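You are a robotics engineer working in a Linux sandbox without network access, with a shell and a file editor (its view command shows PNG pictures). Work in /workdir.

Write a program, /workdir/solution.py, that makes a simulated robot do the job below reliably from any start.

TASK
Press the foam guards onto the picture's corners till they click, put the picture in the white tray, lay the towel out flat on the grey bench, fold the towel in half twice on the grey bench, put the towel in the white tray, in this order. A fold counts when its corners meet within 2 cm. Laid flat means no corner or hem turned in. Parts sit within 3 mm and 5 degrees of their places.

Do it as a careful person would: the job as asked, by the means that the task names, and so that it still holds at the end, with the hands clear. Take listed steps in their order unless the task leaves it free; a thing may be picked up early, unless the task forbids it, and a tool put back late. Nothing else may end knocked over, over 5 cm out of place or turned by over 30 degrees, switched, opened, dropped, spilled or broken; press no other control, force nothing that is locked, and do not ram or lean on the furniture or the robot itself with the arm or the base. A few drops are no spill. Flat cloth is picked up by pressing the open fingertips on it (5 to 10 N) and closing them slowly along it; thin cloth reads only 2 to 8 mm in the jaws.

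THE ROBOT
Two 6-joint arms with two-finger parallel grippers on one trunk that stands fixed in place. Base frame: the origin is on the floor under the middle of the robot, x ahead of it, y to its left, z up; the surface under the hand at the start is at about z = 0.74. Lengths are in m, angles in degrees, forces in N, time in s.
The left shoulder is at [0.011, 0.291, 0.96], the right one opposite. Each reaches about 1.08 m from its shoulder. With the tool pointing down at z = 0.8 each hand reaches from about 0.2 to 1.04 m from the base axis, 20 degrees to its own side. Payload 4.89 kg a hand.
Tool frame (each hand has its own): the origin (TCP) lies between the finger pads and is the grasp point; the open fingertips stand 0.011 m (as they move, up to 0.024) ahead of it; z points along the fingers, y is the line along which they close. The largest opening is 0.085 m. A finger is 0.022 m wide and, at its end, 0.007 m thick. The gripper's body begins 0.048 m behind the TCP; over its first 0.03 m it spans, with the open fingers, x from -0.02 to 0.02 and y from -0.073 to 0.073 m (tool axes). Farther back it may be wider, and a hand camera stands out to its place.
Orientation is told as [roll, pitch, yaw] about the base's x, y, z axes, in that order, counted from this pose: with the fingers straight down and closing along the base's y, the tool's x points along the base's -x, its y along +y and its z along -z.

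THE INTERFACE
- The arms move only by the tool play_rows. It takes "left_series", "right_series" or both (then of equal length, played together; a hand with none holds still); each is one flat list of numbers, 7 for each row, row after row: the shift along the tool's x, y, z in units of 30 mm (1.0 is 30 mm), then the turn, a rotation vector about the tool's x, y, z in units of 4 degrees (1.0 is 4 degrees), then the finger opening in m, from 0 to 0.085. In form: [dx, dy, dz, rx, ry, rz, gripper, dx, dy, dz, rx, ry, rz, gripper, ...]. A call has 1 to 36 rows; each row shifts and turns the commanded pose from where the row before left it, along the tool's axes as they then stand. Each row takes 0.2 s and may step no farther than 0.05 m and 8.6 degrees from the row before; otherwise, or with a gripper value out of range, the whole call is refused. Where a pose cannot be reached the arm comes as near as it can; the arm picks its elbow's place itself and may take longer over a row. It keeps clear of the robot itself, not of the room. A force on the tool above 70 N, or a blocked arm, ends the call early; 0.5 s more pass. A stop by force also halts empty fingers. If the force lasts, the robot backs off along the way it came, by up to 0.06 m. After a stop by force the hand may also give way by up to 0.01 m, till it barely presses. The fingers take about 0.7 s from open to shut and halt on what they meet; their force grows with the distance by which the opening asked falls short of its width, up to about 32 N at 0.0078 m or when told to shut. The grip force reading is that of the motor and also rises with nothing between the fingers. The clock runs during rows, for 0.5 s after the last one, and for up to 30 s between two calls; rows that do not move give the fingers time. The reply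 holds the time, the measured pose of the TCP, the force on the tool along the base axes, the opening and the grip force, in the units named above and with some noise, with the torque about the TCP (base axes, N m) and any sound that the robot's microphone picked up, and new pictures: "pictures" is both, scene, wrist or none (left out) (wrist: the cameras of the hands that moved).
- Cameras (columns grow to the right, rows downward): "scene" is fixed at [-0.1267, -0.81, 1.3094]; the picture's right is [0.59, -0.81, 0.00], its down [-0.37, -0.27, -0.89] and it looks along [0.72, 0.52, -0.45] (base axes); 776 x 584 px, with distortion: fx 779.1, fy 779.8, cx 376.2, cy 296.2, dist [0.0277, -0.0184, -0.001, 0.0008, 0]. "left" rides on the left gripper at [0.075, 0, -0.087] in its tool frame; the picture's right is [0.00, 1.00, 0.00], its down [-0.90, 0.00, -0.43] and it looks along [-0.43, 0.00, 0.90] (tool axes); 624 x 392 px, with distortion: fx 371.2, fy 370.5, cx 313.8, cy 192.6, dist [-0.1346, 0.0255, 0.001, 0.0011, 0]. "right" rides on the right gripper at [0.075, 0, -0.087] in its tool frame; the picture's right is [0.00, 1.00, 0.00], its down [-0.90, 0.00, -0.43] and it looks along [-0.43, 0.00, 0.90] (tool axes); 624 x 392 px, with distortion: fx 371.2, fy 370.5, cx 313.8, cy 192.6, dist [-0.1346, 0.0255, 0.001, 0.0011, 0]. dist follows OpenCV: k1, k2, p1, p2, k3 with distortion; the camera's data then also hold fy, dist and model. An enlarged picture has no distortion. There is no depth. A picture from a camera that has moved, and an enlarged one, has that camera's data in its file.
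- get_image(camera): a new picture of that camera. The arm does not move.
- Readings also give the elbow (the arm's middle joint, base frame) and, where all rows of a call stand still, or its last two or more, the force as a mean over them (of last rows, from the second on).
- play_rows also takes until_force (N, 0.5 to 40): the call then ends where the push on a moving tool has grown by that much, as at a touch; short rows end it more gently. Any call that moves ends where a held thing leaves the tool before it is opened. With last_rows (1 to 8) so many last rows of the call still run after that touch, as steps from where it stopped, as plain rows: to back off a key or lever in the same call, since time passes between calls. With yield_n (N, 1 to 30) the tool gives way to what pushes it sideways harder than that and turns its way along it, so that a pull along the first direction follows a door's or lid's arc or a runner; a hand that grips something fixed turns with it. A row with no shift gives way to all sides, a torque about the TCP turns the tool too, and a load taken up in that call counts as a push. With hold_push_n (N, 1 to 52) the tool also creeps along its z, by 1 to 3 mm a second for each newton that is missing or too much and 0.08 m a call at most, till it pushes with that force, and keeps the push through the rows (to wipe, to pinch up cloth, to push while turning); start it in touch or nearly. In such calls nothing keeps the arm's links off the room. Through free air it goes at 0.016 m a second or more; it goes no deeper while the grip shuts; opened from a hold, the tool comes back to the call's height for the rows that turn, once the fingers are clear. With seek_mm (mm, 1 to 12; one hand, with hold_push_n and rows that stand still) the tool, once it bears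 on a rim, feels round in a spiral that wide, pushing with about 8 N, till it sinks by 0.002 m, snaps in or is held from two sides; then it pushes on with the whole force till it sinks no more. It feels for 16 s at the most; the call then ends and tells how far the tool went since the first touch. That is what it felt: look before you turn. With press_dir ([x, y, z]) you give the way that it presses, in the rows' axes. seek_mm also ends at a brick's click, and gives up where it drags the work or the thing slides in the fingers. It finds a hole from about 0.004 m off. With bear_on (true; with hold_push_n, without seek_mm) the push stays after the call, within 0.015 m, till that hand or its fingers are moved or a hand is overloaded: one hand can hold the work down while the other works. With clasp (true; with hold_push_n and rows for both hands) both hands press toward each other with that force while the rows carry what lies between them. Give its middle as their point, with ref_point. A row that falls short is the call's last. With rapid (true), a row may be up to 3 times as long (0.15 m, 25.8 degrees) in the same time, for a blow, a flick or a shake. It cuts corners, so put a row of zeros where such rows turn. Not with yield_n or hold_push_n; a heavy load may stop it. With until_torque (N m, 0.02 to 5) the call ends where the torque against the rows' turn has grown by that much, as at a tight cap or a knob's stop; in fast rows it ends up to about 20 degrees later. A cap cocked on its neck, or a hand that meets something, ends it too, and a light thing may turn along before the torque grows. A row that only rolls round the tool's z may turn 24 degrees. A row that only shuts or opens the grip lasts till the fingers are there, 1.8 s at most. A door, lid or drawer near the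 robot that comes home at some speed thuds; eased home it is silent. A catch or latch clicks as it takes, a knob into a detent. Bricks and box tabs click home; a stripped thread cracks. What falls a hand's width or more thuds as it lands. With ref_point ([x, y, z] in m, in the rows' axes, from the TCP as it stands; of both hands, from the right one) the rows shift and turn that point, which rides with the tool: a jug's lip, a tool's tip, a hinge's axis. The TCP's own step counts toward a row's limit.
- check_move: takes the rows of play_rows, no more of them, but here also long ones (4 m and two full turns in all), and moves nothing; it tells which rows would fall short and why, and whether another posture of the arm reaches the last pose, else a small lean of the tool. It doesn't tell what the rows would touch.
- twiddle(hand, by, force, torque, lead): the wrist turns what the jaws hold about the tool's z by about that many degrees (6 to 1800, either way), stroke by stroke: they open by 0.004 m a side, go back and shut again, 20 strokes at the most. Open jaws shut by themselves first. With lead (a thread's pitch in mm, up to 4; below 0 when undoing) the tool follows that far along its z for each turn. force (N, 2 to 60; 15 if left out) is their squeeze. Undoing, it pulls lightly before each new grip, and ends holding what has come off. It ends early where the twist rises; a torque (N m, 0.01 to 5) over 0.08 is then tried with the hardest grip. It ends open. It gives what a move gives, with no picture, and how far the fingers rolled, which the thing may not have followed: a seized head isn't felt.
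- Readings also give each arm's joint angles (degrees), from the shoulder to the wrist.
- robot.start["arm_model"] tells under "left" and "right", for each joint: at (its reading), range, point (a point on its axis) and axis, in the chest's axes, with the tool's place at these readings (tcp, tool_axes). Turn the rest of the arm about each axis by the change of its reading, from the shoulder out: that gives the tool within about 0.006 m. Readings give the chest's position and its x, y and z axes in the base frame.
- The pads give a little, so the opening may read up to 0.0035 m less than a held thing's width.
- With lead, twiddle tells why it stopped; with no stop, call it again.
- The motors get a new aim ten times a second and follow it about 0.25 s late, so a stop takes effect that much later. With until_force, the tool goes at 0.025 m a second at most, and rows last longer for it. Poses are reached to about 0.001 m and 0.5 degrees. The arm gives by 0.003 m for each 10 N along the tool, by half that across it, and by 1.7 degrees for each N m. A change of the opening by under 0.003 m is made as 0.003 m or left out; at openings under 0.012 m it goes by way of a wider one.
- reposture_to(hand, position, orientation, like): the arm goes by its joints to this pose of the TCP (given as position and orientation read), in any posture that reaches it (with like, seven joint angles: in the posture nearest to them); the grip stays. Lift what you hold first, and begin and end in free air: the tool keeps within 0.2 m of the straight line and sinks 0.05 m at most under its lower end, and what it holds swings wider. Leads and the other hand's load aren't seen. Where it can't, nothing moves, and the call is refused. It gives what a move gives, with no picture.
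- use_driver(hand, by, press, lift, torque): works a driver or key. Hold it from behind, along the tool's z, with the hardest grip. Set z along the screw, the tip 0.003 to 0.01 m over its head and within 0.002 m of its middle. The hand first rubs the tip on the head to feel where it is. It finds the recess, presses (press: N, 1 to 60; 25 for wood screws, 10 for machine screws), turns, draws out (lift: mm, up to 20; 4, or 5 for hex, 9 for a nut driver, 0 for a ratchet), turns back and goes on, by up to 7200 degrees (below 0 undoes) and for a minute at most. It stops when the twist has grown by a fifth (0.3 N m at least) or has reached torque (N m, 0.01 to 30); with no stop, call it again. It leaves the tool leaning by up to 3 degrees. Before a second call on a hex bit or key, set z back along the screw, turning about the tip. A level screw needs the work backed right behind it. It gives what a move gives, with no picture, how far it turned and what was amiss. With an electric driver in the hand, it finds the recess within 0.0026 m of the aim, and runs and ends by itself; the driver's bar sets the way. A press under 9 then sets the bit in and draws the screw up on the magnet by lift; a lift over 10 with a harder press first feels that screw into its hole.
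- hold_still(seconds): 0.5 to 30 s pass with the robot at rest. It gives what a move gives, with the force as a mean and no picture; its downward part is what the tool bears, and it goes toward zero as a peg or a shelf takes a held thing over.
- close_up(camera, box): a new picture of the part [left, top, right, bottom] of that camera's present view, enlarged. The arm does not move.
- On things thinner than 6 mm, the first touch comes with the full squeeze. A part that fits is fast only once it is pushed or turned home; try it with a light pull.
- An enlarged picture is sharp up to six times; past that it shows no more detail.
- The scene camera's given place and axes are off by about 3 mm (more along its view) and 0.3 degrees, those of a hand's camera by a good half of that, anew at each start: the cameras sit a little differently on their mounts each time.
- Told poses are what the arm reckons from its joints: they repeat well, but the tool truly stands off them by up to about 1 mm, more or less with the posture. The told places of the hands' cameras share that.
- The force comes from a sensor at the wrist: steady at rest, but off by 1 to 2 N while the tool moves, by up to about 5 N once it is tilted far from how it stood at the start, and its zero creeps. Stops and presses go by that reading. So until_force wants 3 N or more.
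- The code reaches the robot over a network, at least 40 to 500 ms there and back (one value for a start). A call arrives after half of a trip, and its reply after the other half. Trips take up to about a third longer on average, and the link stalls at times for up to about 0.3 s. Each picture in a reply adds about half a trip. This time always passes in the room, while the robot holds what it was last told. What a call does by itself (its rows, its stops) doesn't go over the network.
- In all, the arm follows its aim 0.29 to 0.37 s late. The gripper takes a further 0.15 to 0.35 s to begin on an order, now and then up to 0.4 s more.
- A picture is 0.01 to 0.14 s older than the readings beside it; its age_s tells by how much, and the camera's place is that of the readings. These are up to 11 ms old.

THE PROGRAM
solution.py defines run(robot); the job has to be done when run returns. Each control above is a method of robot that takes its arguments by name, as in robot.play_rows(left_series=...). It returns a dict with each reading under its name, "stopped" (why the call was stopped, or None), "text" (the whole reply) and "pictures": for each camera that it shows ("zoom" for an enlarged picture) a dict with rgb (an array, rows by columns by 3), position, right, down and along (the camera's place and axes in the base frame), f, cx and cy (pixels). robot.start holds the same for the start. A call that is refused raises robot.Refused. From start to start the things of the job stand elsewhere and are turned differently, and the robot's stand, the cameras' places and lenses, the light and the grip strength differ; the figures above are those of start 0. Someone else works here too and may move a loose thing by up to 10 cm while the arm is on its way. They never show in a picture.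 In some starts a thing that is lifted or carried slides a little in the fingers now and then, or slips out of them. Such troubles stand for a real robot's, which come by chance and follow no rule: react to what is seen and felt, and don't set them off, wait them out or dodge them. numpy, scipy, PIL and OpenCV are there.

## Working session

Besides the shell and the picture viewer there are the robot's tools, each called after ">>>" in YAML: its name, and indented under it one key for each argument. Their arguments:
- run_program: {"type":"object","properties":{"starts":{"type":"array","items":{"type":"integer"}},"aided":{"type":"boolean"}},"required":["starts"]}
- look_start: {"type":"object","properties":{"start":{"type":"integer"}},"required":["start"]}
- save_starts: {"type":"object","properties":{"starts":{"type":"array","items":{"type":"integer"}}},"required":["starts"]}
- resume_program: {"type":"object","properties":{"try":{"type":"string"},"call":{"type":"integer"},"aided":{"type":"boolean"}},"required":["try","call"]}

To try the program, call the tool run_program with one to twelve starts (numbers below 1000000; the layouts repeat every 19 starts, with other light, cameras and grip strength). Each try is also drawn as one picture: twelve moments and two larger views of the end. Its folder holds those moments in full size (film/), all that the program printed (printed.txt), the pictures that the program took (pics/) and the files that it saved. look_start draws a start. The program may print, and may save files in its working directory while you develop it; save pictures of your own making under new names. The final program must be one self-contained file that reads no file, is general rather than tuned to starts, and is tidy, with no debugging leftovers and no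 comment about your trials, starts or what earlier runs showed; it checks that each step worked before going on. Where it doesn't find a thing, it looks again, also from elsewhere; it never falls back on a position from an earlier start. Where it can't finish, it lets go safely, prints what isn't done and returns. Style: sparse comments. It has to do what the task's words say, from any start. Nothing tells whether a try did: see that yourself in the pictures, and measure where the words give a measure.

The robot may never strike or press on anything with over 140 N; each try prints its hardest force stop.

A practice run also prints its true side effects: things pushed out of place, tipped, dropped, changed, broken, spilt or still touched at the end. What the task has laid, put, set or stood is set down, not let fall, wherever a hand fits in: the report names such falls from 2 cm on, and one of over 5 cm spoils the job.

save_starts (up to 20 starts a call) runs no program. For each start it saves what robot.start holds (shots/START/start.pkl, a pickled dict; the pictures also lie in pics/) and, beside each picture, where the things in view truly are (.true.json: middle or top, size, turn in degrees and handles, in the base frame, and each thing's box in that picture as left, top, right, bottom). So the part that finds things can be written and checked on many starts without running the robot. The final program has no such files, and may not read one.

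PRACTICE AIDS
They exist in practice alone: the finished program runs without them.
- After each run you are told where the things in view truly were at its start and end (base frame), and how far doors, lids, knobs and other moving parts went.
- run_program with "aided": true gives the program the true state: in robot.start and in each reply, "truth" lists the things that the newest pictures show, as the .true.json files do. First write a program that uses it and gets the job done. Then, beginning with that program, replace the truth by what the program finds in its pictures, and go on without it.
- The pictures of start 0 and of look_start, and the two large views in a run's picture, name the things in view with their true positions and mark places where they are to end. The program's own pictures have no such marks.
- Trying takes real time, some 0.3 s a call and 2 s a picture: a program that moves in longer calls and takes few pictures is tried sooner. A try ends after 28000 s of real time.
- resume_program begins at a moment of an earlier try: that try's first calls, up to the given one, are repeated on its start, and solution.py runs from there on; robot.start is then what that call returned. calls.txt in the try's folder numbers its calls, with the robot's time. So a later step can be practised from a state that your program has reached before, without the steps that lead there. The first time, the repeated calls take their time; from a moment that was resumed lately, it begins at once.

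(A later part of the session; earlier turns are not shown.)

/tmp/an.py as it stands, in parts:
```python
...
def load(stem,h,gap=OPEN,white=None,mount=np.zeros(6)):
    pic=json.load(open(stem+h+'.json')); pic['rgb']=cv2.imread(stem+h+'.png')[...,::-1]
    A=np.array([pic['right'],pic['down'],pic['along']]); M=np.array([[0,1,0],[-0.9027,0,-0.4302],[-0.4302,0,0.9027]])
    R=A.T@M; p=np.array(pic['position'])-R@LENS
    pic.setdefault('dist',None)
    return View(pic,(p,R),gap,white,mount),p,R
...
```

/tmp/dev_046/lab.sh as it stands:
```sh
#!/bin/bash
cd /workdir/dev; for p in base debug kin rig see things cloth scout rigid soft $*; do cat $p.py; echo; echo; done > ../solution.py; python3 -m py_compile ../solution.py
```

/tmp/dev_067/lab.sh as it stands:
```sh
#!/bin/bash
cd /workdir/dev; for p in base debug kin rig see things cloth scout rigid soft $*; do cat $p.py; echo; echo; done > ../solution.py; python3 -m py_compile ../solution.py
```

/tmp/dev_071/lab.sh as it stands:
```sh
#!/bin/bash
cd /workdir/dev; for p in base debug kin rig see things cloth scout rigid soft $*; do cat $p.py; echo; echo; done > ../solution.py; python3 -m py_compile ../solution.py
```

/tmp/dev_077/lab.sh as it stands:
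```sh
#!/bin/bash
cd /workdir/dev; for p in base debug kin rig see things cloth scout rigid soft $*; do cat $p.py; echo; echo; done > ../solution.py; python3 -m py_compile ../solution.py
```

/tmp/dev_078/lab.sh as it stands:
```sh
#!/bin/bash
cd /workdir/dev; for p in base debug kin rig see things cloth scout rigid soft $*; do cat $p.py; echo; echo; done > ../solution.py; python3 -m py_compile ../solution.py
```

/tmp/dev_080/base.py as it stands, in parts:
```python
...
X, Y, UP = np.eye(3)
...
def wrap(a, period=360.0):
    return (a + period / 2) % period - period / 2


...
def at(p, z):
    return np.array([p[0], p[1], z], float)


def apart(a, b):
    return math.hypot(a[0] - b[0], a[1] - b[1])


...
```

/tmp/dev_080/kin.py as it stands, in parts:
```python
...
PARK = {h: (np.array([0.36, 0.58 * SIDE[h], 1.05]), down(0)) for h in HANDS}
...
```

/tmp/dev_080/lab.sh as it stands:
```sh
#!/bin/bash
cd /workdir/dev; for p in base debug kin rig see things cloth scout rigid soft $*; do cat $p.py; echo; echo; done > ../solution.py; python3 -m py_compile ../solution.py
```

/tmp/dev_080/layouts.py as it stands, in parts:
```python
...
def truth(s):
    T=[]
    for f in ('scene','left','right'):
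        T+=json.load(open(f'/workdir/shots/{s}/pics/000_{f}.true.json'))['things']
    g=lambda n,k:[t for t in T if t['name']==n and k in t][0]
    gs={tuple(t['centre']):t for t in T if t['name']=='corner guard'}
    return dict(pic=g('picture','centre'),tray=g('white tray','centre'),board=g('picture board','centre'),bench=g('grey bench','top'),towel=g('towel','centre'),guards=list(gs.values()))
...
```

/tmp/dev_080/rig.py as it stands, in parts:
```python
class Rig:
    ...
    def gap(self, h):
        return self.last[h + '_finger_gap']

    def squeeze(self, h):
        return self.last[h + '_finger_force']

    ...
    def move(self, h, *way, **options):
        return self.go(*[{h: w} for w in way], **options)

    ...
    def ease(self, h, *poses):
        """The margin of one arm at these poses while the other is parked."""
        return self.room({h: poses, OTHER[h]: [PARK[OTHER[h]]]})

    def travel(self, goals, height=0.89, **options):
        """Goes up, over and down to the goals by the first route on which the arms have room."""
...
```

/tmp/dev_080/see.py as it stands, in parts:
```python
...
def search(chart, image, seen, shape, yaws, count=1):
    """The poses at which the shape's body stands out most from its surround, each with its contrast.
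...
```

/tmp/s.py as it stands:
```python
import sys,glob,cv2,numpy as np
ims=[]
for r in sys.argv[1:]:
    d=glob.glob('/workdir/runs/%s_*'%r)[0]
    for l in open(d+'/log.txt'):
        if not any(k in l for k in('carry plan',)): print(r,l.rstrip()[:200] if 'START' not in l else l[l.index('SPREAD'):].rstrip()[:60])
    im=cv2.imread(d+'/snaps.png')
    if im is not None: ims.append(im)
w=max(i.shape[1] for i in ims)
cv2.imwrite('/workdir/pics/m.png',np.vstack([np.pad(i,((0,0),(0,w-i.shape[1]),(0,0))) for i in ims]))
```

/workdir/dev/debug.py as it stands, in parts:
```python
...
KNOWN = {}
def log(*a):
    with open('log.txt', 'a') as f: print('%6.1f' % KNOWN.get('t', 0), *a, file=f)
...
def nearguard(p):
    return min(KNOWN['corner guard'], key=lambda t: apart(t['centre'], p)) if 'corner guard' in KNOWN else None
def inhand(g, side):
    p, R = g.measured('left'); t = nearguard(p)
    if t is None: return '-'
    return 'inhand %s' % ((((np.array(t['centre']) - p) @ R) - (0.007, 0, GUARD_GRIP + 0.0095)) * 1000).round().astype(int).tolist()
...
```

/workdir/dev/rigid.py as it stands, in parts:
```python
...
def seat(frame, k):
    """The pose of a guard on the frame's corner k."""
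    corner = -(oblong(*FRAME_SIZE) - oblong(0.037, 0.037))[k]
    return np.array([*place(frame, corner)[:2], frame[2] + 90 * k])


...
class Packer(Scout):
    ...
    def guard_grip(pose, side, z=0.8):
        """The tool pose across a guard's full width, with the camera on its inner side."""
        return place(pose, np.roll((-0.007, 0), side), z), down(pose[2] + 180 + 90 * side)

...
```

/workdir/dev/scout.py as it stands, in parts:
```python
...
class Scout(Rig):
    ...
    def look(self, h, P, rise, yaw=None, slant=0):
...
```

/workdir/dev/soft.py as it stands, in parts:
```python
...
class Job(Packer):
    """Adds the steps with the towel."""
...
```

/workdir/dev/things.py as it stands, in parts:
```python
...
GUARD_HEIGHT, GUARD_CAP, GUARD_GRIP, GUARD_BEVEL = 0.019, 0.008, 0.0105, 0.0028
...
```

View /tmp/o.png

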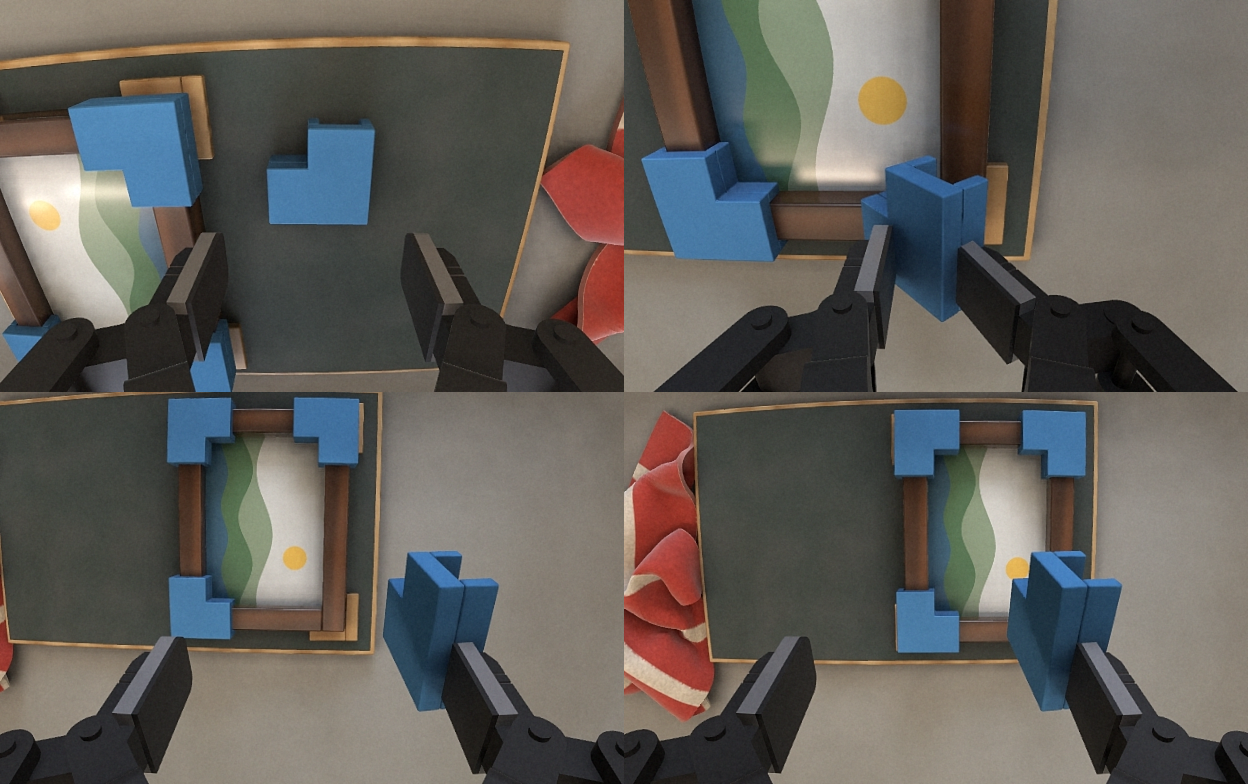

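```bash
cd /workdir && python3 - <<'E'
import glob,re
for d in sorted(glob.glob('runs/0[5678]*_start*')):
    try: L=open(d+'/log.txt').read().split('\n')
    except: continue
    for i,l in enumerate(L):
        m=re.search(r' grip 0.* inhand \[(\S+), (\S+), (\S+)\]',l)
        if m and abs(int(m[2]))>=4:
            print(d[5:],l[:95]); 
            for k in L[i+1:i+3]: print('        ',k[:110])
E
```

```text
060_start10   98.8  grip 0.0304 18.5 [-0.2  0.   0.2] inhand [-1, 7, 0] over 0.5
          102.6  over 2 0.06 agree 0.67 0.92 over 0.5 inhand [1, 0, 0] (0.4 0.5 -8.2) seat [0, -1] [1, -1]
          105.5  in -4.9 [ 0.6 -0.3  1.4] ('true', [3, -2], 12)
060_start13  143.8  grip 0.0314 16.9 [-1.1  1.3  4.8] inhand [1, -8, 2] over 2.4
          151.1  over 2 0.0445 agree 0.70 0.70 over 2.4 inhand [1, -3, 3] (-1.7 -0.8 4.0) seat [0, -1] [1, -3]
          152.5  over 2 0.048 agree 0.58 0.66 over 2.4 inhand [1, 0, 3] (-1.1 -1.3 2.7) seat [0, -1] [1, -3]
060_start17  168.7  grip 0.0308 16.7 [0.  0.5 2.8] inhand [2, 8, 1] over 0.6
          178.3  over 3 0.0461 agree 0.60 0.53 over 0.6 inhand [1, 2, 2] (-0.6 3.2 -7.6) seat [0, 0] [2, -2]
          181.1  in -4.6 [0.1 0.1 2.4] ('true', [2, -3], 13)
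067_start24   81.1  grip 0.0308 16.2 [-0.7  0.7  3.1] inhand [-1, 4, 1] over 0.6
           84.9  over 2 0.0476 agree 0.74 0.71 over 0.6 inhand [0, 0, 2] (0.1 0.2 -0.9) seat [0, 2] [-1, 1]
           87.5  in -0.9 [-1.1  0.1  1. ] ('true', [1, 2], 11)
067_start26   84.7  grip 0.0269 0.0 [0.  0.4 0.1] inhand [-4, 68, 0] over 0.1
           88.4 frame (-1.4 -0.3 -0.1) loose 3
           91.7 guard [0.69, 0.14, 0.13] (-0.9 -2.7 0.4)
073_start20  130.7  grip 0.0308 16.5 [ 0.3 -0.2 -0.7] inhand [0, -7, 0] over 0.8
          136.0  over 1 0.0709 agree 0.20 0.80 over 0.8 inhand [2, 3, -10] (2.0 -3.8 1.5) seat [2, 0] [1, 0]
          138.9   ! 37 stopped in row 5 (left hand): the held thing left the tool; the commanded pose is now the measur
073_start20  321.4  grip 0.0264 0.1 [ 1.2 -1.1  2.7] inhand [-2, 9, 12] over 6.9
          329.1 frame (1.4 0.1 0.5) loose 1
          333.8 guard [0.12, 0.01, 0.45] (-1.9 -1.0 1.0)
073_start20  341.0  grip 0.0279 5.8 [ 0.2 -0.2 12.3] inhand [-1, 9, 11] over 5.6
          349.3 frame (1.5 -0.2 0.5) loose 1
          354.0 guard [-0.22, 0.05, 0.42] (-1.7 -1.2 0.4)
073_start20  360.9  grip 0.0293 12.8 [ 1.5 -2.4  9.8] inhand [-2, 7, 11] over 4.9
          362.6   ! 113 stopped in row 4 (left hand): the held thing left the tool; the commanded pose is now the measu
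          365.3 FAIL not all guards clicked on
073_start48  267.2  grip 0.0313 14.8 [-0.9 -0.6  3.9] inhand [1, 8, 1] over 1.3
          272.3  over 3 0.0493 agree 0.35 0.73 over 1.3 inhand [1, -6, 0] (3.4 3.2 0.9) seat [-2, -1] [-2, 1]
          274.6   ! 76 stopped in row 4 (left hand): the held thing left the tool; the commanded pose is now the measur
078_start67   83.9  grip 0.0389 4.9 [-0.6  0.4  1.7] inhand [-2, 5, 2] over 1.2
           88.2  over 2 0.0476 agree 1.00 0.97 over 1.2 seen -0.8 inhand [-2, 1, 2] (0.6 0.1 0.0) seat [1, 0] [1, 0]
           92.2  in 8.5 [-0.9  0.1  1.5] ('true', [0, 0], 1)
080_start83  128.8  grip 0.0308 16.0 [-0.2 -0.1  0.9] inhand [-1, -8, -1] over -0.3
          135.3  over 0 0.0651 agree 0.46 0.68 over -0.3 seen -4.8 inhand [2, 1, -8] (1.8 -3.0 11.5) seat [1, 0] [1, 1]
          137.7   ! 42 stopped in row 7 (left hand): the held thing left the tool; the commanded pose is now the measur
081_start72  227.9  grip 0.0312 14.4 [0.3 0.3 0. ] inhand [1, 7, 0] over 0.9
          235.1  over 2 0.0381 agree 0.24 0.68 over 0.9 seen 0.7 inhand [-1, -7, 7] (2.3 3.9 1.7) seat [1, 0] [-2, 0]
          236.8   ! 86 stopped in row 4 (left hand): the held thing left the tool; the commanded pose is now the measur
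```

```bash
cd /workdir && for s in 58 59 61 62 63 64 67 69; do echo == $s; awk '/ frame /{f=1} /bar agree/{if(f&&n>3)exit} f&&/ grip | over |  ! |press/{ if($2=="press")n++; print}' runs/078_start$s/log.txt | grep -v "snap\|first touch" | cut -c1-105 | grep -A2 -B1 "left the tool\|thud" | head -12; done; diff <(sed -n '/def take_guard/,/def put_guard/p' /tmp/dev_078/rigid.py) <(sed -n '/def take_guard/,/def put_guard/p' dev/rigid.py)
```

```text
== 58
 159.9  press -1.6 True [-8.8  3.9 34.1]
 171.4   ! 56 stopped in row 6 (left hand): the held thing left the tool; the commanded pose is now the m
 171.4  grip 0.0392 6.7 [-1.6  0.7  3.2] inhand [0, 0, 0] over -0.2
 183.5   ! 62 stopped in row 6 (left hand): the held thing left the tool; the commanded pose is now the m
 183.5  grip 0.0403 5.0 [-0.3  0.8  0.3] inhand [0, 0, 2] over 1.0
 194.7  grip 0.0389 3.9 [-0.6 -0.1  0.9] inhand [0, 0, 1] over 0.7
== 59
  49.1  grip 0.0383 4.9 [-0.2  0.7  0.6] inhand [-2, 0, 0] over 0.7
  50.4   ! 13 stopped in row 4 (left hand): the held thing left the tool; the commanded pose is now the m
  62.1  grip 0.037 6.0 [-0.4 -0.2  2.7] inhand [-1, 0, 1] over 0.5
  75.3   ! 25 stopped in row 6 (left hand): the held thing left the tool; the commanded pose is now the m
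  75.3  grip 0.0396 3.9 [-0.4 -0.2 -0.3] inhand [-1, -1, -1] over -0.6
  87.5  grip 0.0383 4.6 [-0.2  0.1  0.9] inhand [-1, -1, 1] over 0.6
--
 112.0  grip 0.037 5.8 [-0.7  0.5  1.4] inhand [-1, -1, 2] over 1.1
 124.2   ! 50 stopped in row 6 (left hand): the held thing left the tool; the commanded pose is now the m
 124.2  grip 0.0396 3.3 [-0.4 -0.2  0.1] inhand [-1, -1, 0] over 0.3
 135.4  grip 0.037 5.6 [-0.2 -0.4  0.9] inhand [-2, -1, 1] over 0.3
== 61
 125.7  grip 0.0392 7.4 [-0.2 -0.6  0.9] inhand [0, 0, 0] over 0.5
 127.4   ! 36 stopped in row 4 (left hand): the held thing left the tool; the commanded pose is now the m
 141.1  grip 0.0392 1.9 [ 0.  -0.3 -0.2] inhand [-1, -1, -1] over -0.6
 146.3  over 3 0.0477 agree 1.00 0.76 over -0.6 seen -0.9 inhand [-2, 0, -2] (-0.8 -1.7 0.1) seat [0, -1]
== 62
  91.8  press -1.6 True [-7.5  4.1 36.2]
 105.8   ! 35 stopped in row 6 (left hand): the held thing left the tool; the commanded pose is now the m
 105.8  grip 0.0324 12.1 [ 1.3 -1.7  0.8] inhand [-2, 0, 2] over 1.0
 119.7  grip 0.038 4.7 [-0.4 -0.7  1. ] inhand [-3, 0, 0] over -0.1
== 63
 158.1  press -0.7 True [-9.7  3.1 36.2]
 172.7   ! 44 stopped in row 6 (left hand): the held thing left the tool; the commanded pose is now the m
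 172.7  grip 0.0407 6.4 [0.5 0.2 0.3] inhand [-1, 0, 0] over 0.7
 221.7  grip 0.0393 4.3 [-0.1  0.6  1. ] inhand [-2, -1, 1] over 0.3
== 64
  75.9  grip 0.0367 5.7 [-0.5 -0.1  1.1] inhand [-2, 0, 0] over 0.4
  97.6   ! 37 stopped in row 6 (left hand): the held thing left the tool; the commanded pose is now the m
  97.6  grip 0.0395 7.9 [ 0.1  0.  -0.2] inhand [0, 0, 1] over 0.1
 110.9  grip 0.0375 5.4 [-0.5  0.3  0.8] inhand [-2, 0, 0] over 0.6
== 67
== 69
  58.8   ! 15 stopped in row 6 (left hand): the held thing left the tool; the commanded pose is now the m
  58.8  grip 0.0397 3.0 [-0.3 -0.5  0. ] inhand [-1, 0, 0] over 0.4
  79.2   ! 22 stopped in row 6 (left hand): the held thing left the tool; the commanded pose is now the m
  79.2  grip 0.0397 4.1 [-1.3 -1.1 -0.4] inhand [-1, 0, -1] over -0.0
  91.7   ! 28 stopped in row 6 (left hand): the held thing left the tool; the commanded pose is now the m
  91.7  grip 0.0387 5.4 [-0.1 -0.6  0.4] inhand [-1, 0, 0] over 0.2
 103.8  grip 0.0381 4.3 [-0.6 -0.7  1.3] inhand [-1, 1, 0] over -0.1
--
 170.1  press -1.2 True [-9.7  5.  36. ]
 183.6   ! 61 stopped in row 6 (left hand): the held thing left the tool; the commanded pose is now the m
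 183.6  grip 0.0387 3.9 [-0.3 -0.6  0.6] inhand [-1, 0, -1] over -0.3
 204.7   ! 68 stopped in row 6 (left hand): the held thing left the tool; the commanded pose is now the m
8c8
<             pose, agree = fit_guard([view], guess, z, (0.007, 0.005, 0.003, 0.0015))
---
>             pose, agree = fit_guard([view], guess, z, CLOSE_UP)
13a14,15
>         self.depth_errors.append(top - seeming_top(view, guard, top - GUARD_BEVEL)[0])
>         log(' depth %.1f' % (1000 * self.depth_errors[-1]))  #D
18c20
<             self.move(h, *[(None, None, opening) for opening in (0.054, 0.05, 0.046, 0.042, 0.038, 0.038)])
---
>             self.move(h, *[(None, None, opening) for opening in (0.05, 0.045, 0.04, 0.035, 0.031, 0.027)])
23a26,29
> 
>     @property
>     def carry_height(self):
>         return 0.83 if self.perched - self.clicked else 0.819
```

```bash
cd /workdir && d=runs/080_start83/pics; python3 - <<'E'
import cv2,numpy as np
d='/workdir/runs/080_start83/pics/'
ims=[cv2.resize(cv2.imread(d+n+'_left.png')[90:330,170:460],None,fx=1.5,fy=1.5) for n in ('017','034','036','037')]
cv2.imwrite('/tmp/o.png',np.hstack(ims))
for r,t0,t1 in (('078_start59',48,54),('078_start61',125,131)):
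    import json
    for e in map(json.loads,open('/workdir/runs/%s/truth.jsonl'%r)):
        if t0<e['t']<t1: print(r,e['t'],[(x['centre'],x['tilt']) for x in e['truth'] if x['name']=='corner guard'])
E
grep -h "held thing left" runs/08[01]*/log.txt runs/073*/log.txt | wc -l
```

```text
078_start59 49.1 [([0.655, 0.18, 0.764], 0), ([0.651, 0.104, 0.763], 0), ([0.555, 0.184, 0.763], 0), ([0.551, 0.108, 0.763], 0)]
078_start59 50.4 [([0.656, 0.178, 0.763], 0), ([0.651, 0.104, 0.763], 0), ([0.555, 0.184, 0.763], 0), ([0.551, 0.108, 0.763], 0)]
078_start59 52.4 [([0.656, 0.178, 0.763], 0), ([0.651, 0.104, 0.763], 0), ([0.555, 0.184, 0.763], 0), ([0.551, 0.108, 0.763], 0)]
078_start61 125.7 [([0.566, -0.022, 0.773], 0), ([0.582, 0.057, 0.764], 0), ([0.52, 0.166, 0.763], 0), ([0.491, 0.095, 0.763], 0)]
078_start61 127.4 [([0.566, -0.022, 0.773], 0), ([0.581, 0.055, 0.763], 0), ([0.52, 0.166, 0.763], 0), ([0.491, 0.095, 0.763], 0)]
078_start61 129.8 [([0.566, -0.022, 0.773], 0), ([0.581, 0.055, 0.763], 0), ([0.52, 0.166, 0.763], 0), ([0.491, 0.095, 0.763], 0)]
56
```

View /tmp/o.png

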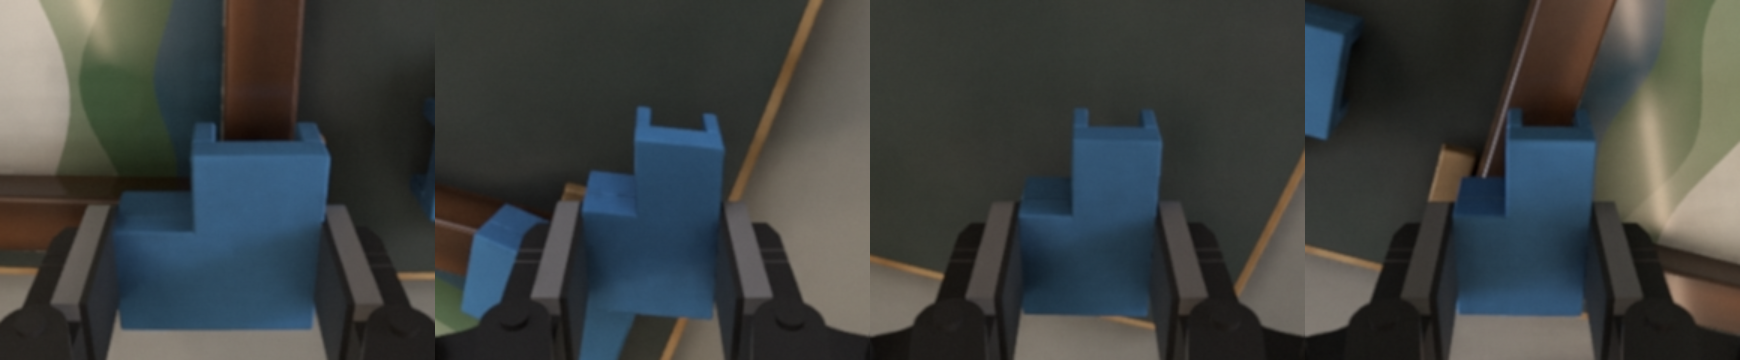

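```bash
cd /workdir && cat > dev/e44.py <<'E'
def run(robot):
    job = Job(robot); h = 'left'; rng = np.random.default_rng(int(abs(job.pos[h][1]) * 1e4)); job.front = 0.3
    job.travel({'right': PARK['right']})
    job.look(h, at(np.mean([g['centre'] for g in KNOWN['corner guard']], 0), 0.773), 0.3, 0)
    G = [np.array(g['centre']) for g in KNOWN['corner guard']]; shots = 0
    for n in range(4):
        c = G[n % len(G)]; t = nearguard(c); pose = at(t['centre'], t['yaw']); side = n % 2
        if job.ease(h, job.guard_grip(pose, side)) < 0: side = 1 - side
        job.travel({h: (*job.guard_grip(pose, side, 0.83), 0.062)}, height=0.84, pictures='wrist')
        for k in range(12):
            t = nearguard(c); c = t['centre']; pose = at(c, t['yaw'])
            if t['tilt'] > 5 or abs(c[2] - 0.763) > 0.002: break
            shut = (0.027, 0.031, 0.034)[k % 3]; off = rng.uniform(-1, 1, 3) * (0.003, 0.004, 0.0015)
            p, R = job.guard_grip(pose, side, 0.773 + GUARD_GRIP); p = p + R @ off
            job.move(h, (p, R), (), *[(None, None, o) for o in np.linspace(0.05, shut, 6)])
            a = (job.gap(h), job.squeeze(h), inhand(job, side), job.cut)
            if abs(int(a[2].split(',')[1])) >= 4 and shots < 3: job.move(h, (), pictures='wrist'); shots += 1; log('shot')
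            job.move(h, (p + 0.03 * UP,), ())
            log('T', side, shut, (off * 1000).round(1).tolist(), *a, '|', job.gap(h), job.squeeze(h), inhand(job, side), job.cut)
            job.move(h, (p + 0.0005 * UP,), (), (None, None, 0.062), (), ())
        job.move(h, (at(job.pos[h], 0.84),))
E
dev/lab.sh e44
```

```text
(no output)
```

>>> run_program:
  starts: [0,1,4,5,7,12]
  aided: true

```text
start 0: the program ran to its end; ended at 365 s after 156 calls; force stops 0; side effects: none; picture: runs/082_start0/film.png
truly, at the start (base frame, m): corner guard middle [0.6, 0.221, 0.763], turned -164.0 degrees; corner guard middle [0.622, 0.148, 0.763], turned -164.0 degrees; corner guard middle [0.504, 0.193, 0.763], turned -164.0 degrees; corner guard middle [0.526, 0.12, 0.763], turned -164.0 degrees; picture middle [0.61, 0.011, 0.764], turned -164.0 degrees; white tray top [0.565, -0.541, 0.744], turned -94.0 degrees; towel middle [0.634, -0.219, 0.759], its own corners [[0.586, -0.234, 0.743], [0.639, -0.338, 0.743], [0.727, -0.087, 0.744], [0.532, -0.11, 0.743]], 31% lying open; grey bench top [0.77, -0.22, 0.74], turned -90.0 degrees; white tray middle [0.565, -0.541, 0.767], turned -94.0 degrees; picture board middle [0.588, 0.086, 0.749], turned -164.0 degrees
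truly, at the end (base frame, m): corner guard middle [0.595, 0.219, 0.763], turned -165.0 degrees; corner guard middle [0.632, 0.136, 0.763], turned -165.0 degrees; corner guard middle [0.509, 0.196, 0.763], turned -167.0 degrees; corner guard middle [0.518, 0.107, 0.763], turned -165.0 degrees; picture middle [0.61, 0.011, 0.764], turned -164.0 degrees; white tray top [0.565, -0.541, 0.744], turned -94.0 degrees; towel middle [0.634, -0.219, 0.759], its own corners [[0.586, -0.234, 0.743], [0.639, -0.338, 0.743], [0.727, -0.087, 0.744], [0.532, -0.11, 0.743]], 31% lying open; picture board middle [0.588, 0.086, 0.749], turned -164.0 degrees; white tray middle [0.565, -0.541, 0.767], turned -94.0 degrees

start 1: the program ran to its end; ended at 354 s after 136 calls; force stops 4, the hardest at 70 N; side effects: none; picture: runs/082_start1/film.png
truly, at the start (base frame, m): corner guard middle [0.479, 0.187, 0.763], turned -125.0 degrees; corner guard middle [0.542, 0.143, 0.763], turned -125.0 degrees; corner guard middle [0.422, 0.105, 0.763], turned -125.0 degrees; corner guard middle [0.484, 0.061, 0.763], turned -125.0 degrees; picture middle [0.618, 0.029, 0.764], turned -125.0 degrees; white tray top [0.524, -0.553, 0.744], turned -101.0 degrees; towel middle [0.505, -0.153, 0.761], its own corners [[0.462, -0.181, 0.743], [0.546, -0.265, 0.744], [0.542, -0.044, 0.766], [0.358, -0.145, 0.745]], 30% lying open; grey bench top [0.72, -0.22, 0.74], turned -90.0 degrees; picture board middle [0.554, 0.074, 0.749], turned -125.0 degrees; white tray middle [0.524, -0.553, 0.767], turned -101.0 degrees
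truly, at the end (base frame, m): corner guard middle [0.461, 0.189, 0.763], turned -125.0 degrees; corner guard middle [0.546, 0.144, 0.778], turned 24.0 degrees; corner guard middle [0.418, 0.105, 0.763], turned -124.0 degrees; corner guard middle [0.5, 0.071, 0.763], turned -127.0 degrees; picture middle [0.618, 0.03, 0.764], turned -125.0 degrees; white tray top [0.524, -0.553, 0.744], turned -101.0 degrees; towel middle [0.505, -0.153, 0.761], its own corners [[0.462, -0.181, 0.743], [0.546, -0.265, 0.744], [0.542, -0.043, 0.765], [0.358, -0.145, 0.745]], 30% lying open; picture board middle [0.554, 0.074, 0.749], turned -125.0 degrees; white tray middle [0.524, -0.553, 0.767], turned -101.0 degrees

start 4: the program ran to its end; ended at 376 s after 156 calls; force stops 0; side effects: none; picture: runs/082_start4/film.png
truly, at the start (base frame, m): corner guard middle [0.615, 0.127, 0.763], turned 158.0 degrees; corner guard middle [0.587, 0.057, 0.763], turned 158.0 degrees; corner guard middle [0.522, 0.164, 0.763], turned 158.0 degrees; corner guard middle [0.494, 0.094, 0.763], turned 158.0 degrees; picture middle [0.493, -0.043, 0.764], turned 158.0 degrees; white tray top [0.462, -0.509, 0.744], turned -82.0 degrees; towel middle [0.474, -0.196, 0.767], its own corners [[0.445, -0.234, 0.743], [0.557, -0.266, 0.743], [0.457, -0.049, 0.764], [0.359, -0.257, 0.743]], 26% lying open; grey bench top [0.67, -0.27, 0.74], turned -90.0 degrees; picture board middle [0.522, 0.029, 0.749], turned 158.0 degrees; white tray middle [0.462, -0.509, 0.767], turned -82.0 degrees
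truly, at the end (base frame, m): corner guard middle [0.612, 0.14, 0.763], turned 158.0 degrees; corner guard middle [0.582, 0.063, 0.763], turned 158.0 degrees; corner guard middle [0.519, 0.153, 0.763], turned 158.0 degrees; corner guard middle [0.492, 0.089, 0.763], turned 157.0 degrees; picture middle [0.493, -0.043, 0.764], turned 158.0 degrees; white tray top [0.462, -0.509, 0.744], turned -82.0 degrees; towel middle [0.474, -0.196, 0.767], its own corners [[0.445, -0.234, 0.743], [0.557, -0.266, 0.743], [0.457, -0.049, 0.764], [0.359, -0.257, 0.743]], 26% lying open; grey bench top [0.67, -0.27, 0.74], turned -90.0 degrees; picture board middle [0.522, 0.029, 0.749], turned 158.0 degrees; white tray middle [0.462, -0.509, 0.767], turned -82.0 degrees

start 5: the program ran to its end; ended at 411 s after 155 calls; force stops 0; side effects: none; picture: runs/082_start5/film.png
truly, at the start (base frame, m): corner guard middle [0.463, 0.211, 0.763], turned -170.0 degrees; corner guard middle [0.476, 0.136, 0.763], turned -170.0 degrees; corner guard middle [0.365, 0.193, 0.763], turned -170.0 degrees; corner guard middle [0.378, 0.118, 0.763], turned -170.0 degrees; picture middle [0.45, 0.001, 0.764], turned -170.0 degrees; towel middle [0.518, -0.137, 0.764], its own corners [[0.483, -0.169, 0.743], [0.591, -0.216, 0.743], [0.51, 0.013, 0.776], [0.382, -0.175, 0.743]], 26% lying open; grey bench top [0.67, -0.17, 0.74], turned -90.0 degrees; picture board middle [0.436, 0.078, 0.749], turned -170.0 degrees; white tray middle [0.474, -0.424, 0.767], turned -111.0 degrees; orange t-shirt middle [0.671, -0.77, 0.772], its own corners (two of the hem, then the upper outer ends) [[0.586, -0.785, 0.742], [0.663, -0.767, 0.741], [0.719, -0.869, 0.741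], [0.614, -0.696, 0.741]], the middle of its top edge [0.761, -0.798, 0.742], 20% lying open
truly, at the end (base frame, m): corner guard middle [0.461, 0.203, 0.763], turned -171.0 degrees; corner guard middle [0.453, 0.129, 0.763], turned -172.0 degrees; corner guard middle [0.355, 0.194, 0.763], turned -171.0 degrees; corner guard middle [0.373, 0.124, 0.763], turned -169.0 degrees; picture middle [0.449, 0.002, 0.764], turned -170.0 degrees; white tray top [0.474, -0.424, 0.744], turned -111.0 degrees; towel middle [0.518, -0.136, 0.764], its own corners [[0.483, -0.169, 0.743], [0.59, -0.216, 0.743], [0.51, 0.013, 0.776], [0.382, -0.175, 0.743]], 26% lying open; grey bench top [0.67, -0.17, 0.74], turned -90.0 degrees; picture board middle [0.436, 0.078, 0.749], turned -170.0 degrees; white tray middle [0.474, -0.424, 0.767], turned -111.0 degrees

start 7: the program ran to its end; ended at 364 s after 155 calls; force stops 0; side effects: none; picture: runs/082_start7/film.png
truly, at the start (base frame, m): corner guard middle [0.521, 0.194, 0.763], turned -106.0 degrees; corner guard middle [0.595, 0.173, 0.763], turned -106.0 degrees; corner guard middle [0.494, 0.098, 0.763], turned -106.0 degrees; corner guard middle [0.568, 0.077, 0.763], turned -106.0 degrees; picture middle [0.704, 0.091, 0.764], turned -106.0 degrees; white tray top [0.545, -0.604, 0.744], turned -88.0 degrees; towel middle [0.658, -0.221, 0.759], its own corners [[0.612, -0.237, 0.743], [0.668, -0.339, 0.743], [0.76, -0.088, 0.743], [0.531, -0.131, 0.744]], 32% lying open; grey bench top [0.77, -0.27, 0.74], turned -90.0 degrees; picture board middle [0.629, 0.112, 0.749], turned -106.0 degrees; white tray middle [0.545, -0.604, 0.767], turned -88.0 degrees
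truly, at the end (base frame, m): corner guard middle [0.526, 0.185, 0.763], turned -104.0 degrees; corner guard middle [0.597, 0.172, 0.763], turned -107.0 degrees; corner guard middle [0.501, 0.095, 0.763], turned -106.0 degrees; corner guard middle [0.576, 0.07, 0.763], turned -107.0 degrees; picture middle [0.704, 0.091, 0.764], turned -106.0 degrees; white tray top [0.545, -0.604, 0.744], turned -88.0 degrees; towel middle [0.658, -0.221, 0.759], its own corners [[0.612, -0.237, 0.743], [0.668, -0.339, 0.743], [0.76, -0.088, 0.743], [0.531, -0.131, 0.744]], 32% lying open; picture board middle [0.629, 0.112, 0.749], turned -106.0 degrees; white tray middle [0.545, -0.604, 0.767], turned -88.0 degrees

start 12: the program ran to its end; ended at 433 s after 157 calls; force stops 0; side effects: none; picture: runs/082_start12/film.png
truly, at the start (base frame, m): corner guard middle [0.459, 0.083, 0.763], turned -92.0 degrees; corner guard middle [0.535, 0.08, 0.763], turned -92.0 degrees; corner guard middle [0.456, -0.017, 0.763], turned -92.0 degrees; corner guard middle [0.532, -0.02, 0.763], turned -92.0 degrees; picture middle [0.661, 0.027, 0.764], turned -92.0 degrees; white tray top [0.453, -0.557, 0.744], turned -85.0 degrees; towel middle [0.501, -0.225, 0.76], its own corners [[0.439, -0.261, 0.743], [0.547, -0.334, 0.743], [0.541, -0.101, 0.744], [0.355, -0.209, 0.745]], 31% lying open; grey bench top [0.67, -0.32, 0.74], turned -90.0 degrees; white tray middle [0.453, -0.557, 0.767], turned -85.0 degrees; picture board middle [0.583, 0.029, 0.749], turned -92.0 degrees
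truly, at the end (base frame, m): corner guard middle [0.458, 0.083, 0.763], turned -92.0 degrees; corner guard middle [0.543, 0.064, 0.763], turned -92.0 degrees; corner guard middle [0.471, -0.014, 0.763], turned -92.0 degrees; corner guard middle [0.544, -0.023, 0.763], turned -93.0 degrees; picture middle [0.661, 0.027, 0.764], turned -92.0 degrees; white tray top [0.453, -0.557, 0.744], turned -85.0 degrees; towel middle [0.501, -0.225, 0.76], its own corners [[0.439, -0.261, 0.743], [0.547, -0.334, 0.743], [0.541, -0.101, 0.744], [0.355, -0.209, 0.745]], 31% lying open; grey bench top [0.67, -0.32, 0.74], turned -90.0 degrees; picture board middle [0.583, 0.029, 0.749], turned -92.0 degrees; white tray middle [0.453, -0.557, 0.767], turned -85.0 degrees
```

```bash
cd /workdir; cat > /tmp/t1.py <<'E'
import glob,re,sys,collections
S=collections.defaultdict(list)
for d in sorted(glob.glob('/workdir/runs/%s_*'%sys.argv[1])):
    for l in open(d+'/log.txt'):
        if ' T ' not in l: continue
        w=l.split(); ih=[eval(x) for x in re.findall(r'inhand (\[[^]]*\])',l)]; 
        odd=abs(ih[0][1])>=3 or abs(ih[1][1])>=3 or 'True' in l or abs(ih[1][2])>4
        S[w[3]].append(odd)
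        if odd: print(d[-8:],l.strip()[:150])
print({k:(sum(v),len(v)) for k,v in S.items()})
E
python3 /tmp/t1.py 082; grep -h " T " runs/082_start0/log.txt | head -6
```

```text
2_start0 68.1 T 0 0.034 [-1.3, -1.5, 0.0] 0.0365 5.8 inhand [1, 0, 1] True | 0.0365 5.9 inhand [2, 0, 0] False
2_start0 153.2 T 1 0.031 [1.0, -3.6, 0.6] 0.0339 9.5 inhand [0, -5, 0] False | 0.0339 8.9 inhand [0, -6, -1] False
2_start0 320.6 T 1 0.034 [-1.4, 3.7, 0.2] 0.0368 11.7 inhand [4, 6, -1] False | 0.0365 5.9 inhand [4, 6, -1] False
2_start1 54.9 T 0 0.034 [-1.4, 0.0, -1.5] 0.0347 10.1 inhand [2, 1, 3] False | 0.0357 0.2 inhand [4, -2, 32] True
2_start1 63.3 T 0 0.027 [-2.3, 1.1, -0.5] 0.0303 18.8 inhand [4, 7, 1] False | 0.0303 19.4 inhand [4, 7, 1] False
2_start1 78.8 T 0 0.034 [0.3, 2.2, 0.2] 0.0445 11.5 inhand [1, 0, 0] True | 0.034 9.1 inhand [0, 0, 1] False
2_start1 102.6 T 0 0.034 [-1.2, 2.9, 0.3] 0.0439 2.9 inhand [1, 0, -1] True | 0.0337 9.2 inhand [0, 0, 0] False
2_start1 133.1 T 1 0.034 [0.8, 2.7, -0.6] 0.0296 22.6 inhand [1, 0, 2] False | 0.034 0.0 inhand [0, 0, 31] True
2_start1 141.5 T 1 0.027 [-0.2, -2.8, 0.8] 0.0252 2.2 inhand [0, 5, 11] True | 0.0272 0.1 inhand [0, 5, 30] False
2_start1 148.8 T 1 0.031 [2.0, 1.6, 0.7] 0.0313 0.1 inhand [-2, -6, -15] False | 0.0313 0.0 inhand [-1, -6, 15] False
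2_start1 168.7 T 0 0.031 [-2.5, -1.9, -1.4] 0.0432 0.4 inhand [4, 0, 1] True | 0.032 13.2 inhand [4, 1, 3] False
2_start1 175.9 T 0 0.034 [-1.3, 2.9, 0.7] 0.0347 13.2 inhand [1, 5, -2] False | 0.034 0.6 inhand [0, 5, 29] True
2_start1 183.2 T 0 0.027 [-0.9, -1.2, -0.1] 0.0303 17.5 inhand [0, 7, 4] False | 0.0313 17.0 inhand [1, 7, 5] False
2_start1 198.3 T 0 0.034 [2.2, -2.4, -0.4] 0.0343 8.7 inhand [0, 0, 0] True | 0.0343 9.1 inhand [0, 0, 0] False
2_start1 260.6 T 1 0.027 [-1.3, 2.6, -0.1] 0.0299 19.2 inhand [4, -8, 0] False | 0.0303 18.8 inhand [4, -8, 0] False
2_start1 309.2 T 1 0.027 [-1.5, -0.7, -0.3] 0.0303 16.5 inhand [1, -7, 3] False | 0.0303 17.5 inhand [1, -7, 3] False
_start12 78.4 T 0 0.034 [2.5, -3.3, -0.3] 0.0348 8.4 inhand [-2, 0, 2] True | 0.0348 7.6 inhand [-3, 0, 1] False
_start12 165.2 T 1 0.034 [-0.4, -3.6, 0.2] 0.0421 15.8 inhand [-1, 0, -1] True | 0.0356 6.3 inhand [-1, 0, 0] False
_start12 174.3 T 1 0.027 [1.7, 3.0, -0.5] 0.0312 15.8 inhand [-2, 6, 1] False | 0.0312 15.3 inhand [-2, 6, 1] False
_start12 199.0 T 1 0.027 [-0.9, 1.7, -1.0] 0.0307 17.8 inhand [1, -7, 3] False | 0.0307 17.2 inhand [1, -7, 3] False
_start12 249.8 T 0 0.034 [-1.8, -3.6, -1.0] 0.0364 7.7 inhand [2, 0, 2] True | 0.0359 5.8 inhand [2, 0, 2] False
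_start12 413.4 T 1 0.027 [1.5, -1.8, -1.1] 0.0304 17.3 inhand [-2, 8, 0] False | 0.0304 16.6 inhand [-1, 7, 1] False
2_start4 71.8 T 0 0.034 [0.3, 1.3, 1.1] 0.0355 0.5 inhand [1, 0, 0] True | 0.036 6.0 inhand [1, 1, -1] False
2_start4 235.9 T 0 0.034 [2.7, 2.6, -0.4] 0.036 5.4 inhand [-2, -6, 3] False | 0.036 6.5 inhand [-3, -5, 3] False
2_start4 243.8 T 0 0.027 [2.7, -2.3, -0.9] 0.0312 19.5 inhand [-3, -7, 3] False | 0.0307 18.0 inhand [-2, -7, 3] False
2_start5 251.1 T 0 0.031 [0.3, -3.9, -0.6] 0.0344 10.2 inhand [0, 6, 3] False | 0.0339 9.1 inhand [-1, 7, 3] False
2_start7 86.3 T 0 0.031 [-1.3, 0.3, -1.2] 0.0341 10.2 inhand [3, -6, 2] False | 0.0341 9.0 inhand [3, -7, 3] False
{'0.027': (9, 94), '0.031': (5, 94), '0.034': (13, 93)}
  11.4 T 0 0.027 [-0.1, -3.1, -0.4] 0.0317 14.5 inhand [1, 0, 0] False | 0.0317 14.0 inhand [1, 0, 0] False
  18.2 T 0 0.031 [-1.8, -1.1, -0.1] 0.0339 9.4 inhand [1, 0, 0] False | 0.0339 9.1 inhand [2, 0, 1] False
  25.8 T 0 0.034 [-2.5, 3.9, -1.4] 0.0355 7.2 inhand [3, 0, 2] False | 0.0355 6.6 inhand [3, -1, 2] False
  33.1 T 0 0.027 [2.1, -1.8, 1.2] 0.0314 14.6 inhand [-3, 0, 0] False | 0.0314 15.0 inhand [-3, 0, -1] False
  39.9 T 0 0.031 [-2.0, 1.5, -0.4] 0.0336 11.1 inhand [3, 0, 2] False | 0.0336 11.0 inhand [3, -1, 2] False
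  46.1 T 0 0.034 [-2.7, -0.2, -1.4] 0.0358 6.8 inhand [4, 0, 2] False | 0.0358 6.6 inhand [4, -1, 2] False
```

```bash
cd /workdir && python3 - <<'E'
import glob,re,collections,cv2,numpy as np
exec(open('/tmp/an.py').read())
Z=collections.defaultdict(list); ims=[]
for d in sorted(glob.glob('/workdir/runs/082_*')):
    for l in open(d+'/log.txt'):
        if ' T ' not in l: continue
        ih=[eval(x) for x in re.findall(r'inhand (\[[^]]*\])',l)]
        if abs(ih[0][2])<6: Z['z',ih[0][2]].append(abs(ih[0][1])>=4); Z['x',ih[0][0]].append(abs(ih[0][1])>=4)
    for f in sorted(glob.glob(d+'/pics/*left.png')):
        if load(f[:-8],'left')[1][2]<0.79: ims.append(cv2.imread(f)[90:330,170:460])
print({k:(sum(v),len(v)) for k,v in sorted(Z.items())})
while len(ims)%6: ims.append(ims[0]*0)
cv2.imwrite('/tmp/o.png',np.vstack([np.hstack(ims[i:i+6]) for i in range(0,len(ims),6)]))
E
```

```text
{('x', -4): (0, 8), ('x', -3): (1, 24), ('x', -2): (3, 28), ('x', -1): (0, 33), ('x', 0): (3, 61), ('x', 1): (3, 37), ('x', 2): (0, 32), ('x', 3): (1, 21), ('x', 4): (3, 22), ('x', 5): (0, 5), ('x', 6): (0, 3), ('x', 7): (0, 2), ('x', 8): (0, 2), ('x', 9): (0, 1), ('z', -2): (1, 21), ('z', -1): (1, 40), ('z', 0): (3, 80), ('z', 1): (2, 69), ('z', 2): (1, 43), ('z', 3): (5, 19), ('z', 4): (1, 7)}
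```

View /tmp/o.png

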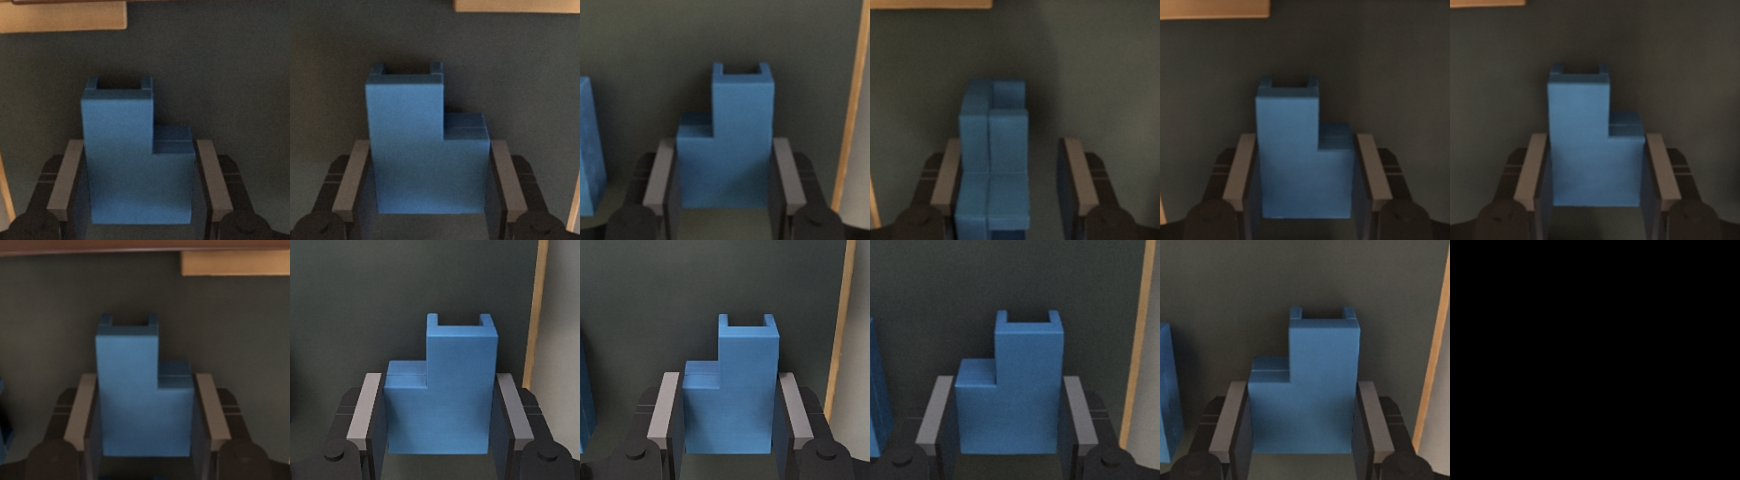

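```bash
cd /workdir && cat > dev/e45.py <<'E'
def run(robot):
    job = Job(robot); h = 'left'; rng = np.random.default_rng(int(abs(job.pos[h][1]) * 1e4)); job.front = 0.3
    job.travel({'right': PARK['right']})
    job.look(h, at(KNOWN['picture board'][0]['centre'], 0.773), 0.3, 0)
    G = [np.array(g['centre']) for g in KNOWN['corner guard']]; t = KNOWN['picture'][0]; frame = at(t['centre'], t['yaw']); count = 0
    def state(side): return job.gap(h), job.squeeze(h), inhand(job, side), nearguard(job.pos[h])['tilt'], job.cut
    for c in G:
        t = nearguard(c); home = at(t['centre'], t['yaw'])
        k = min(range(4), key=lambda k: abs(wrap(seat(frame, k)[2] - home[2])))
        side = max((0, 1), key=lambda s: job.ease(h, job.guard_grip(home, s), job.guard_grip(seat(frame, k), s)))
        job.travel({h: (*job.guard_grip(home, side, 0.83), 0.062)}, height=0.84, pictures='wrist')
        for n in range(11):
            t = nearguard(home); pose = at(t['centre'], t['yaw'])
            if t['tilt'] > 5 or abs(t['centre'][2] - 0.763) > 0.002 or apart(pose, home) > 0.03: break
            p, R = job.guard_grip(pose, side, 0.773 + GUARD_GRIP + 0.003); p = p + R @ (rng.uniform(-1, 1, 3) * (0.002, 0.003, 0))
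            job.move(h, (p, R), (), *[(None, None, o) for o in np.linspace(0.05, 0.027, 6)])
            a = state(side); odd = abs(int(a[2].split(',')[1])) >= 4
            if job.gap(h) < 0.028 or not odd and n != 10:
                job.move(h, (None, None, 0.062), (), ()); continue
            count += 1; ease = (0.039, 0.042)[count % 2]
            q, S = job.guard_grip(seat(frame, k), side, 0.8105)
            job.move(h, (at(p, 0.822),), (at(q, 0.822), S), step=0.03); b = state(side)
            job.move(h, *[(None, None, o) for o in np.linspace(0.027, ease, 5)[1:]], ()); c1 = state(side)
            job.move(h, (q,), (), (), ()); d = state(side)
            log('T', odd, ease, *a, '|', *b, '|', *c1, '|', *d)
            if not 0.046 < job.gap(h) < 0.049 or d[3] > 10: job.move(h, (), pictures='wrist'); return
            p, R = job.guard_grip(home, side, 0.773 + GUARD_GRIP + 0.0035)
            job.move(h, (None, None, 0.027), (at(q, 0.822),), (at(p, 0.822), R), (p,), (), (None, None, 0.062), (), (), step=0.03)
        job.move(h, (at(job.pos[h], 0.84),))
E
dev/lab.sh e45
```

```text
(no output)
```

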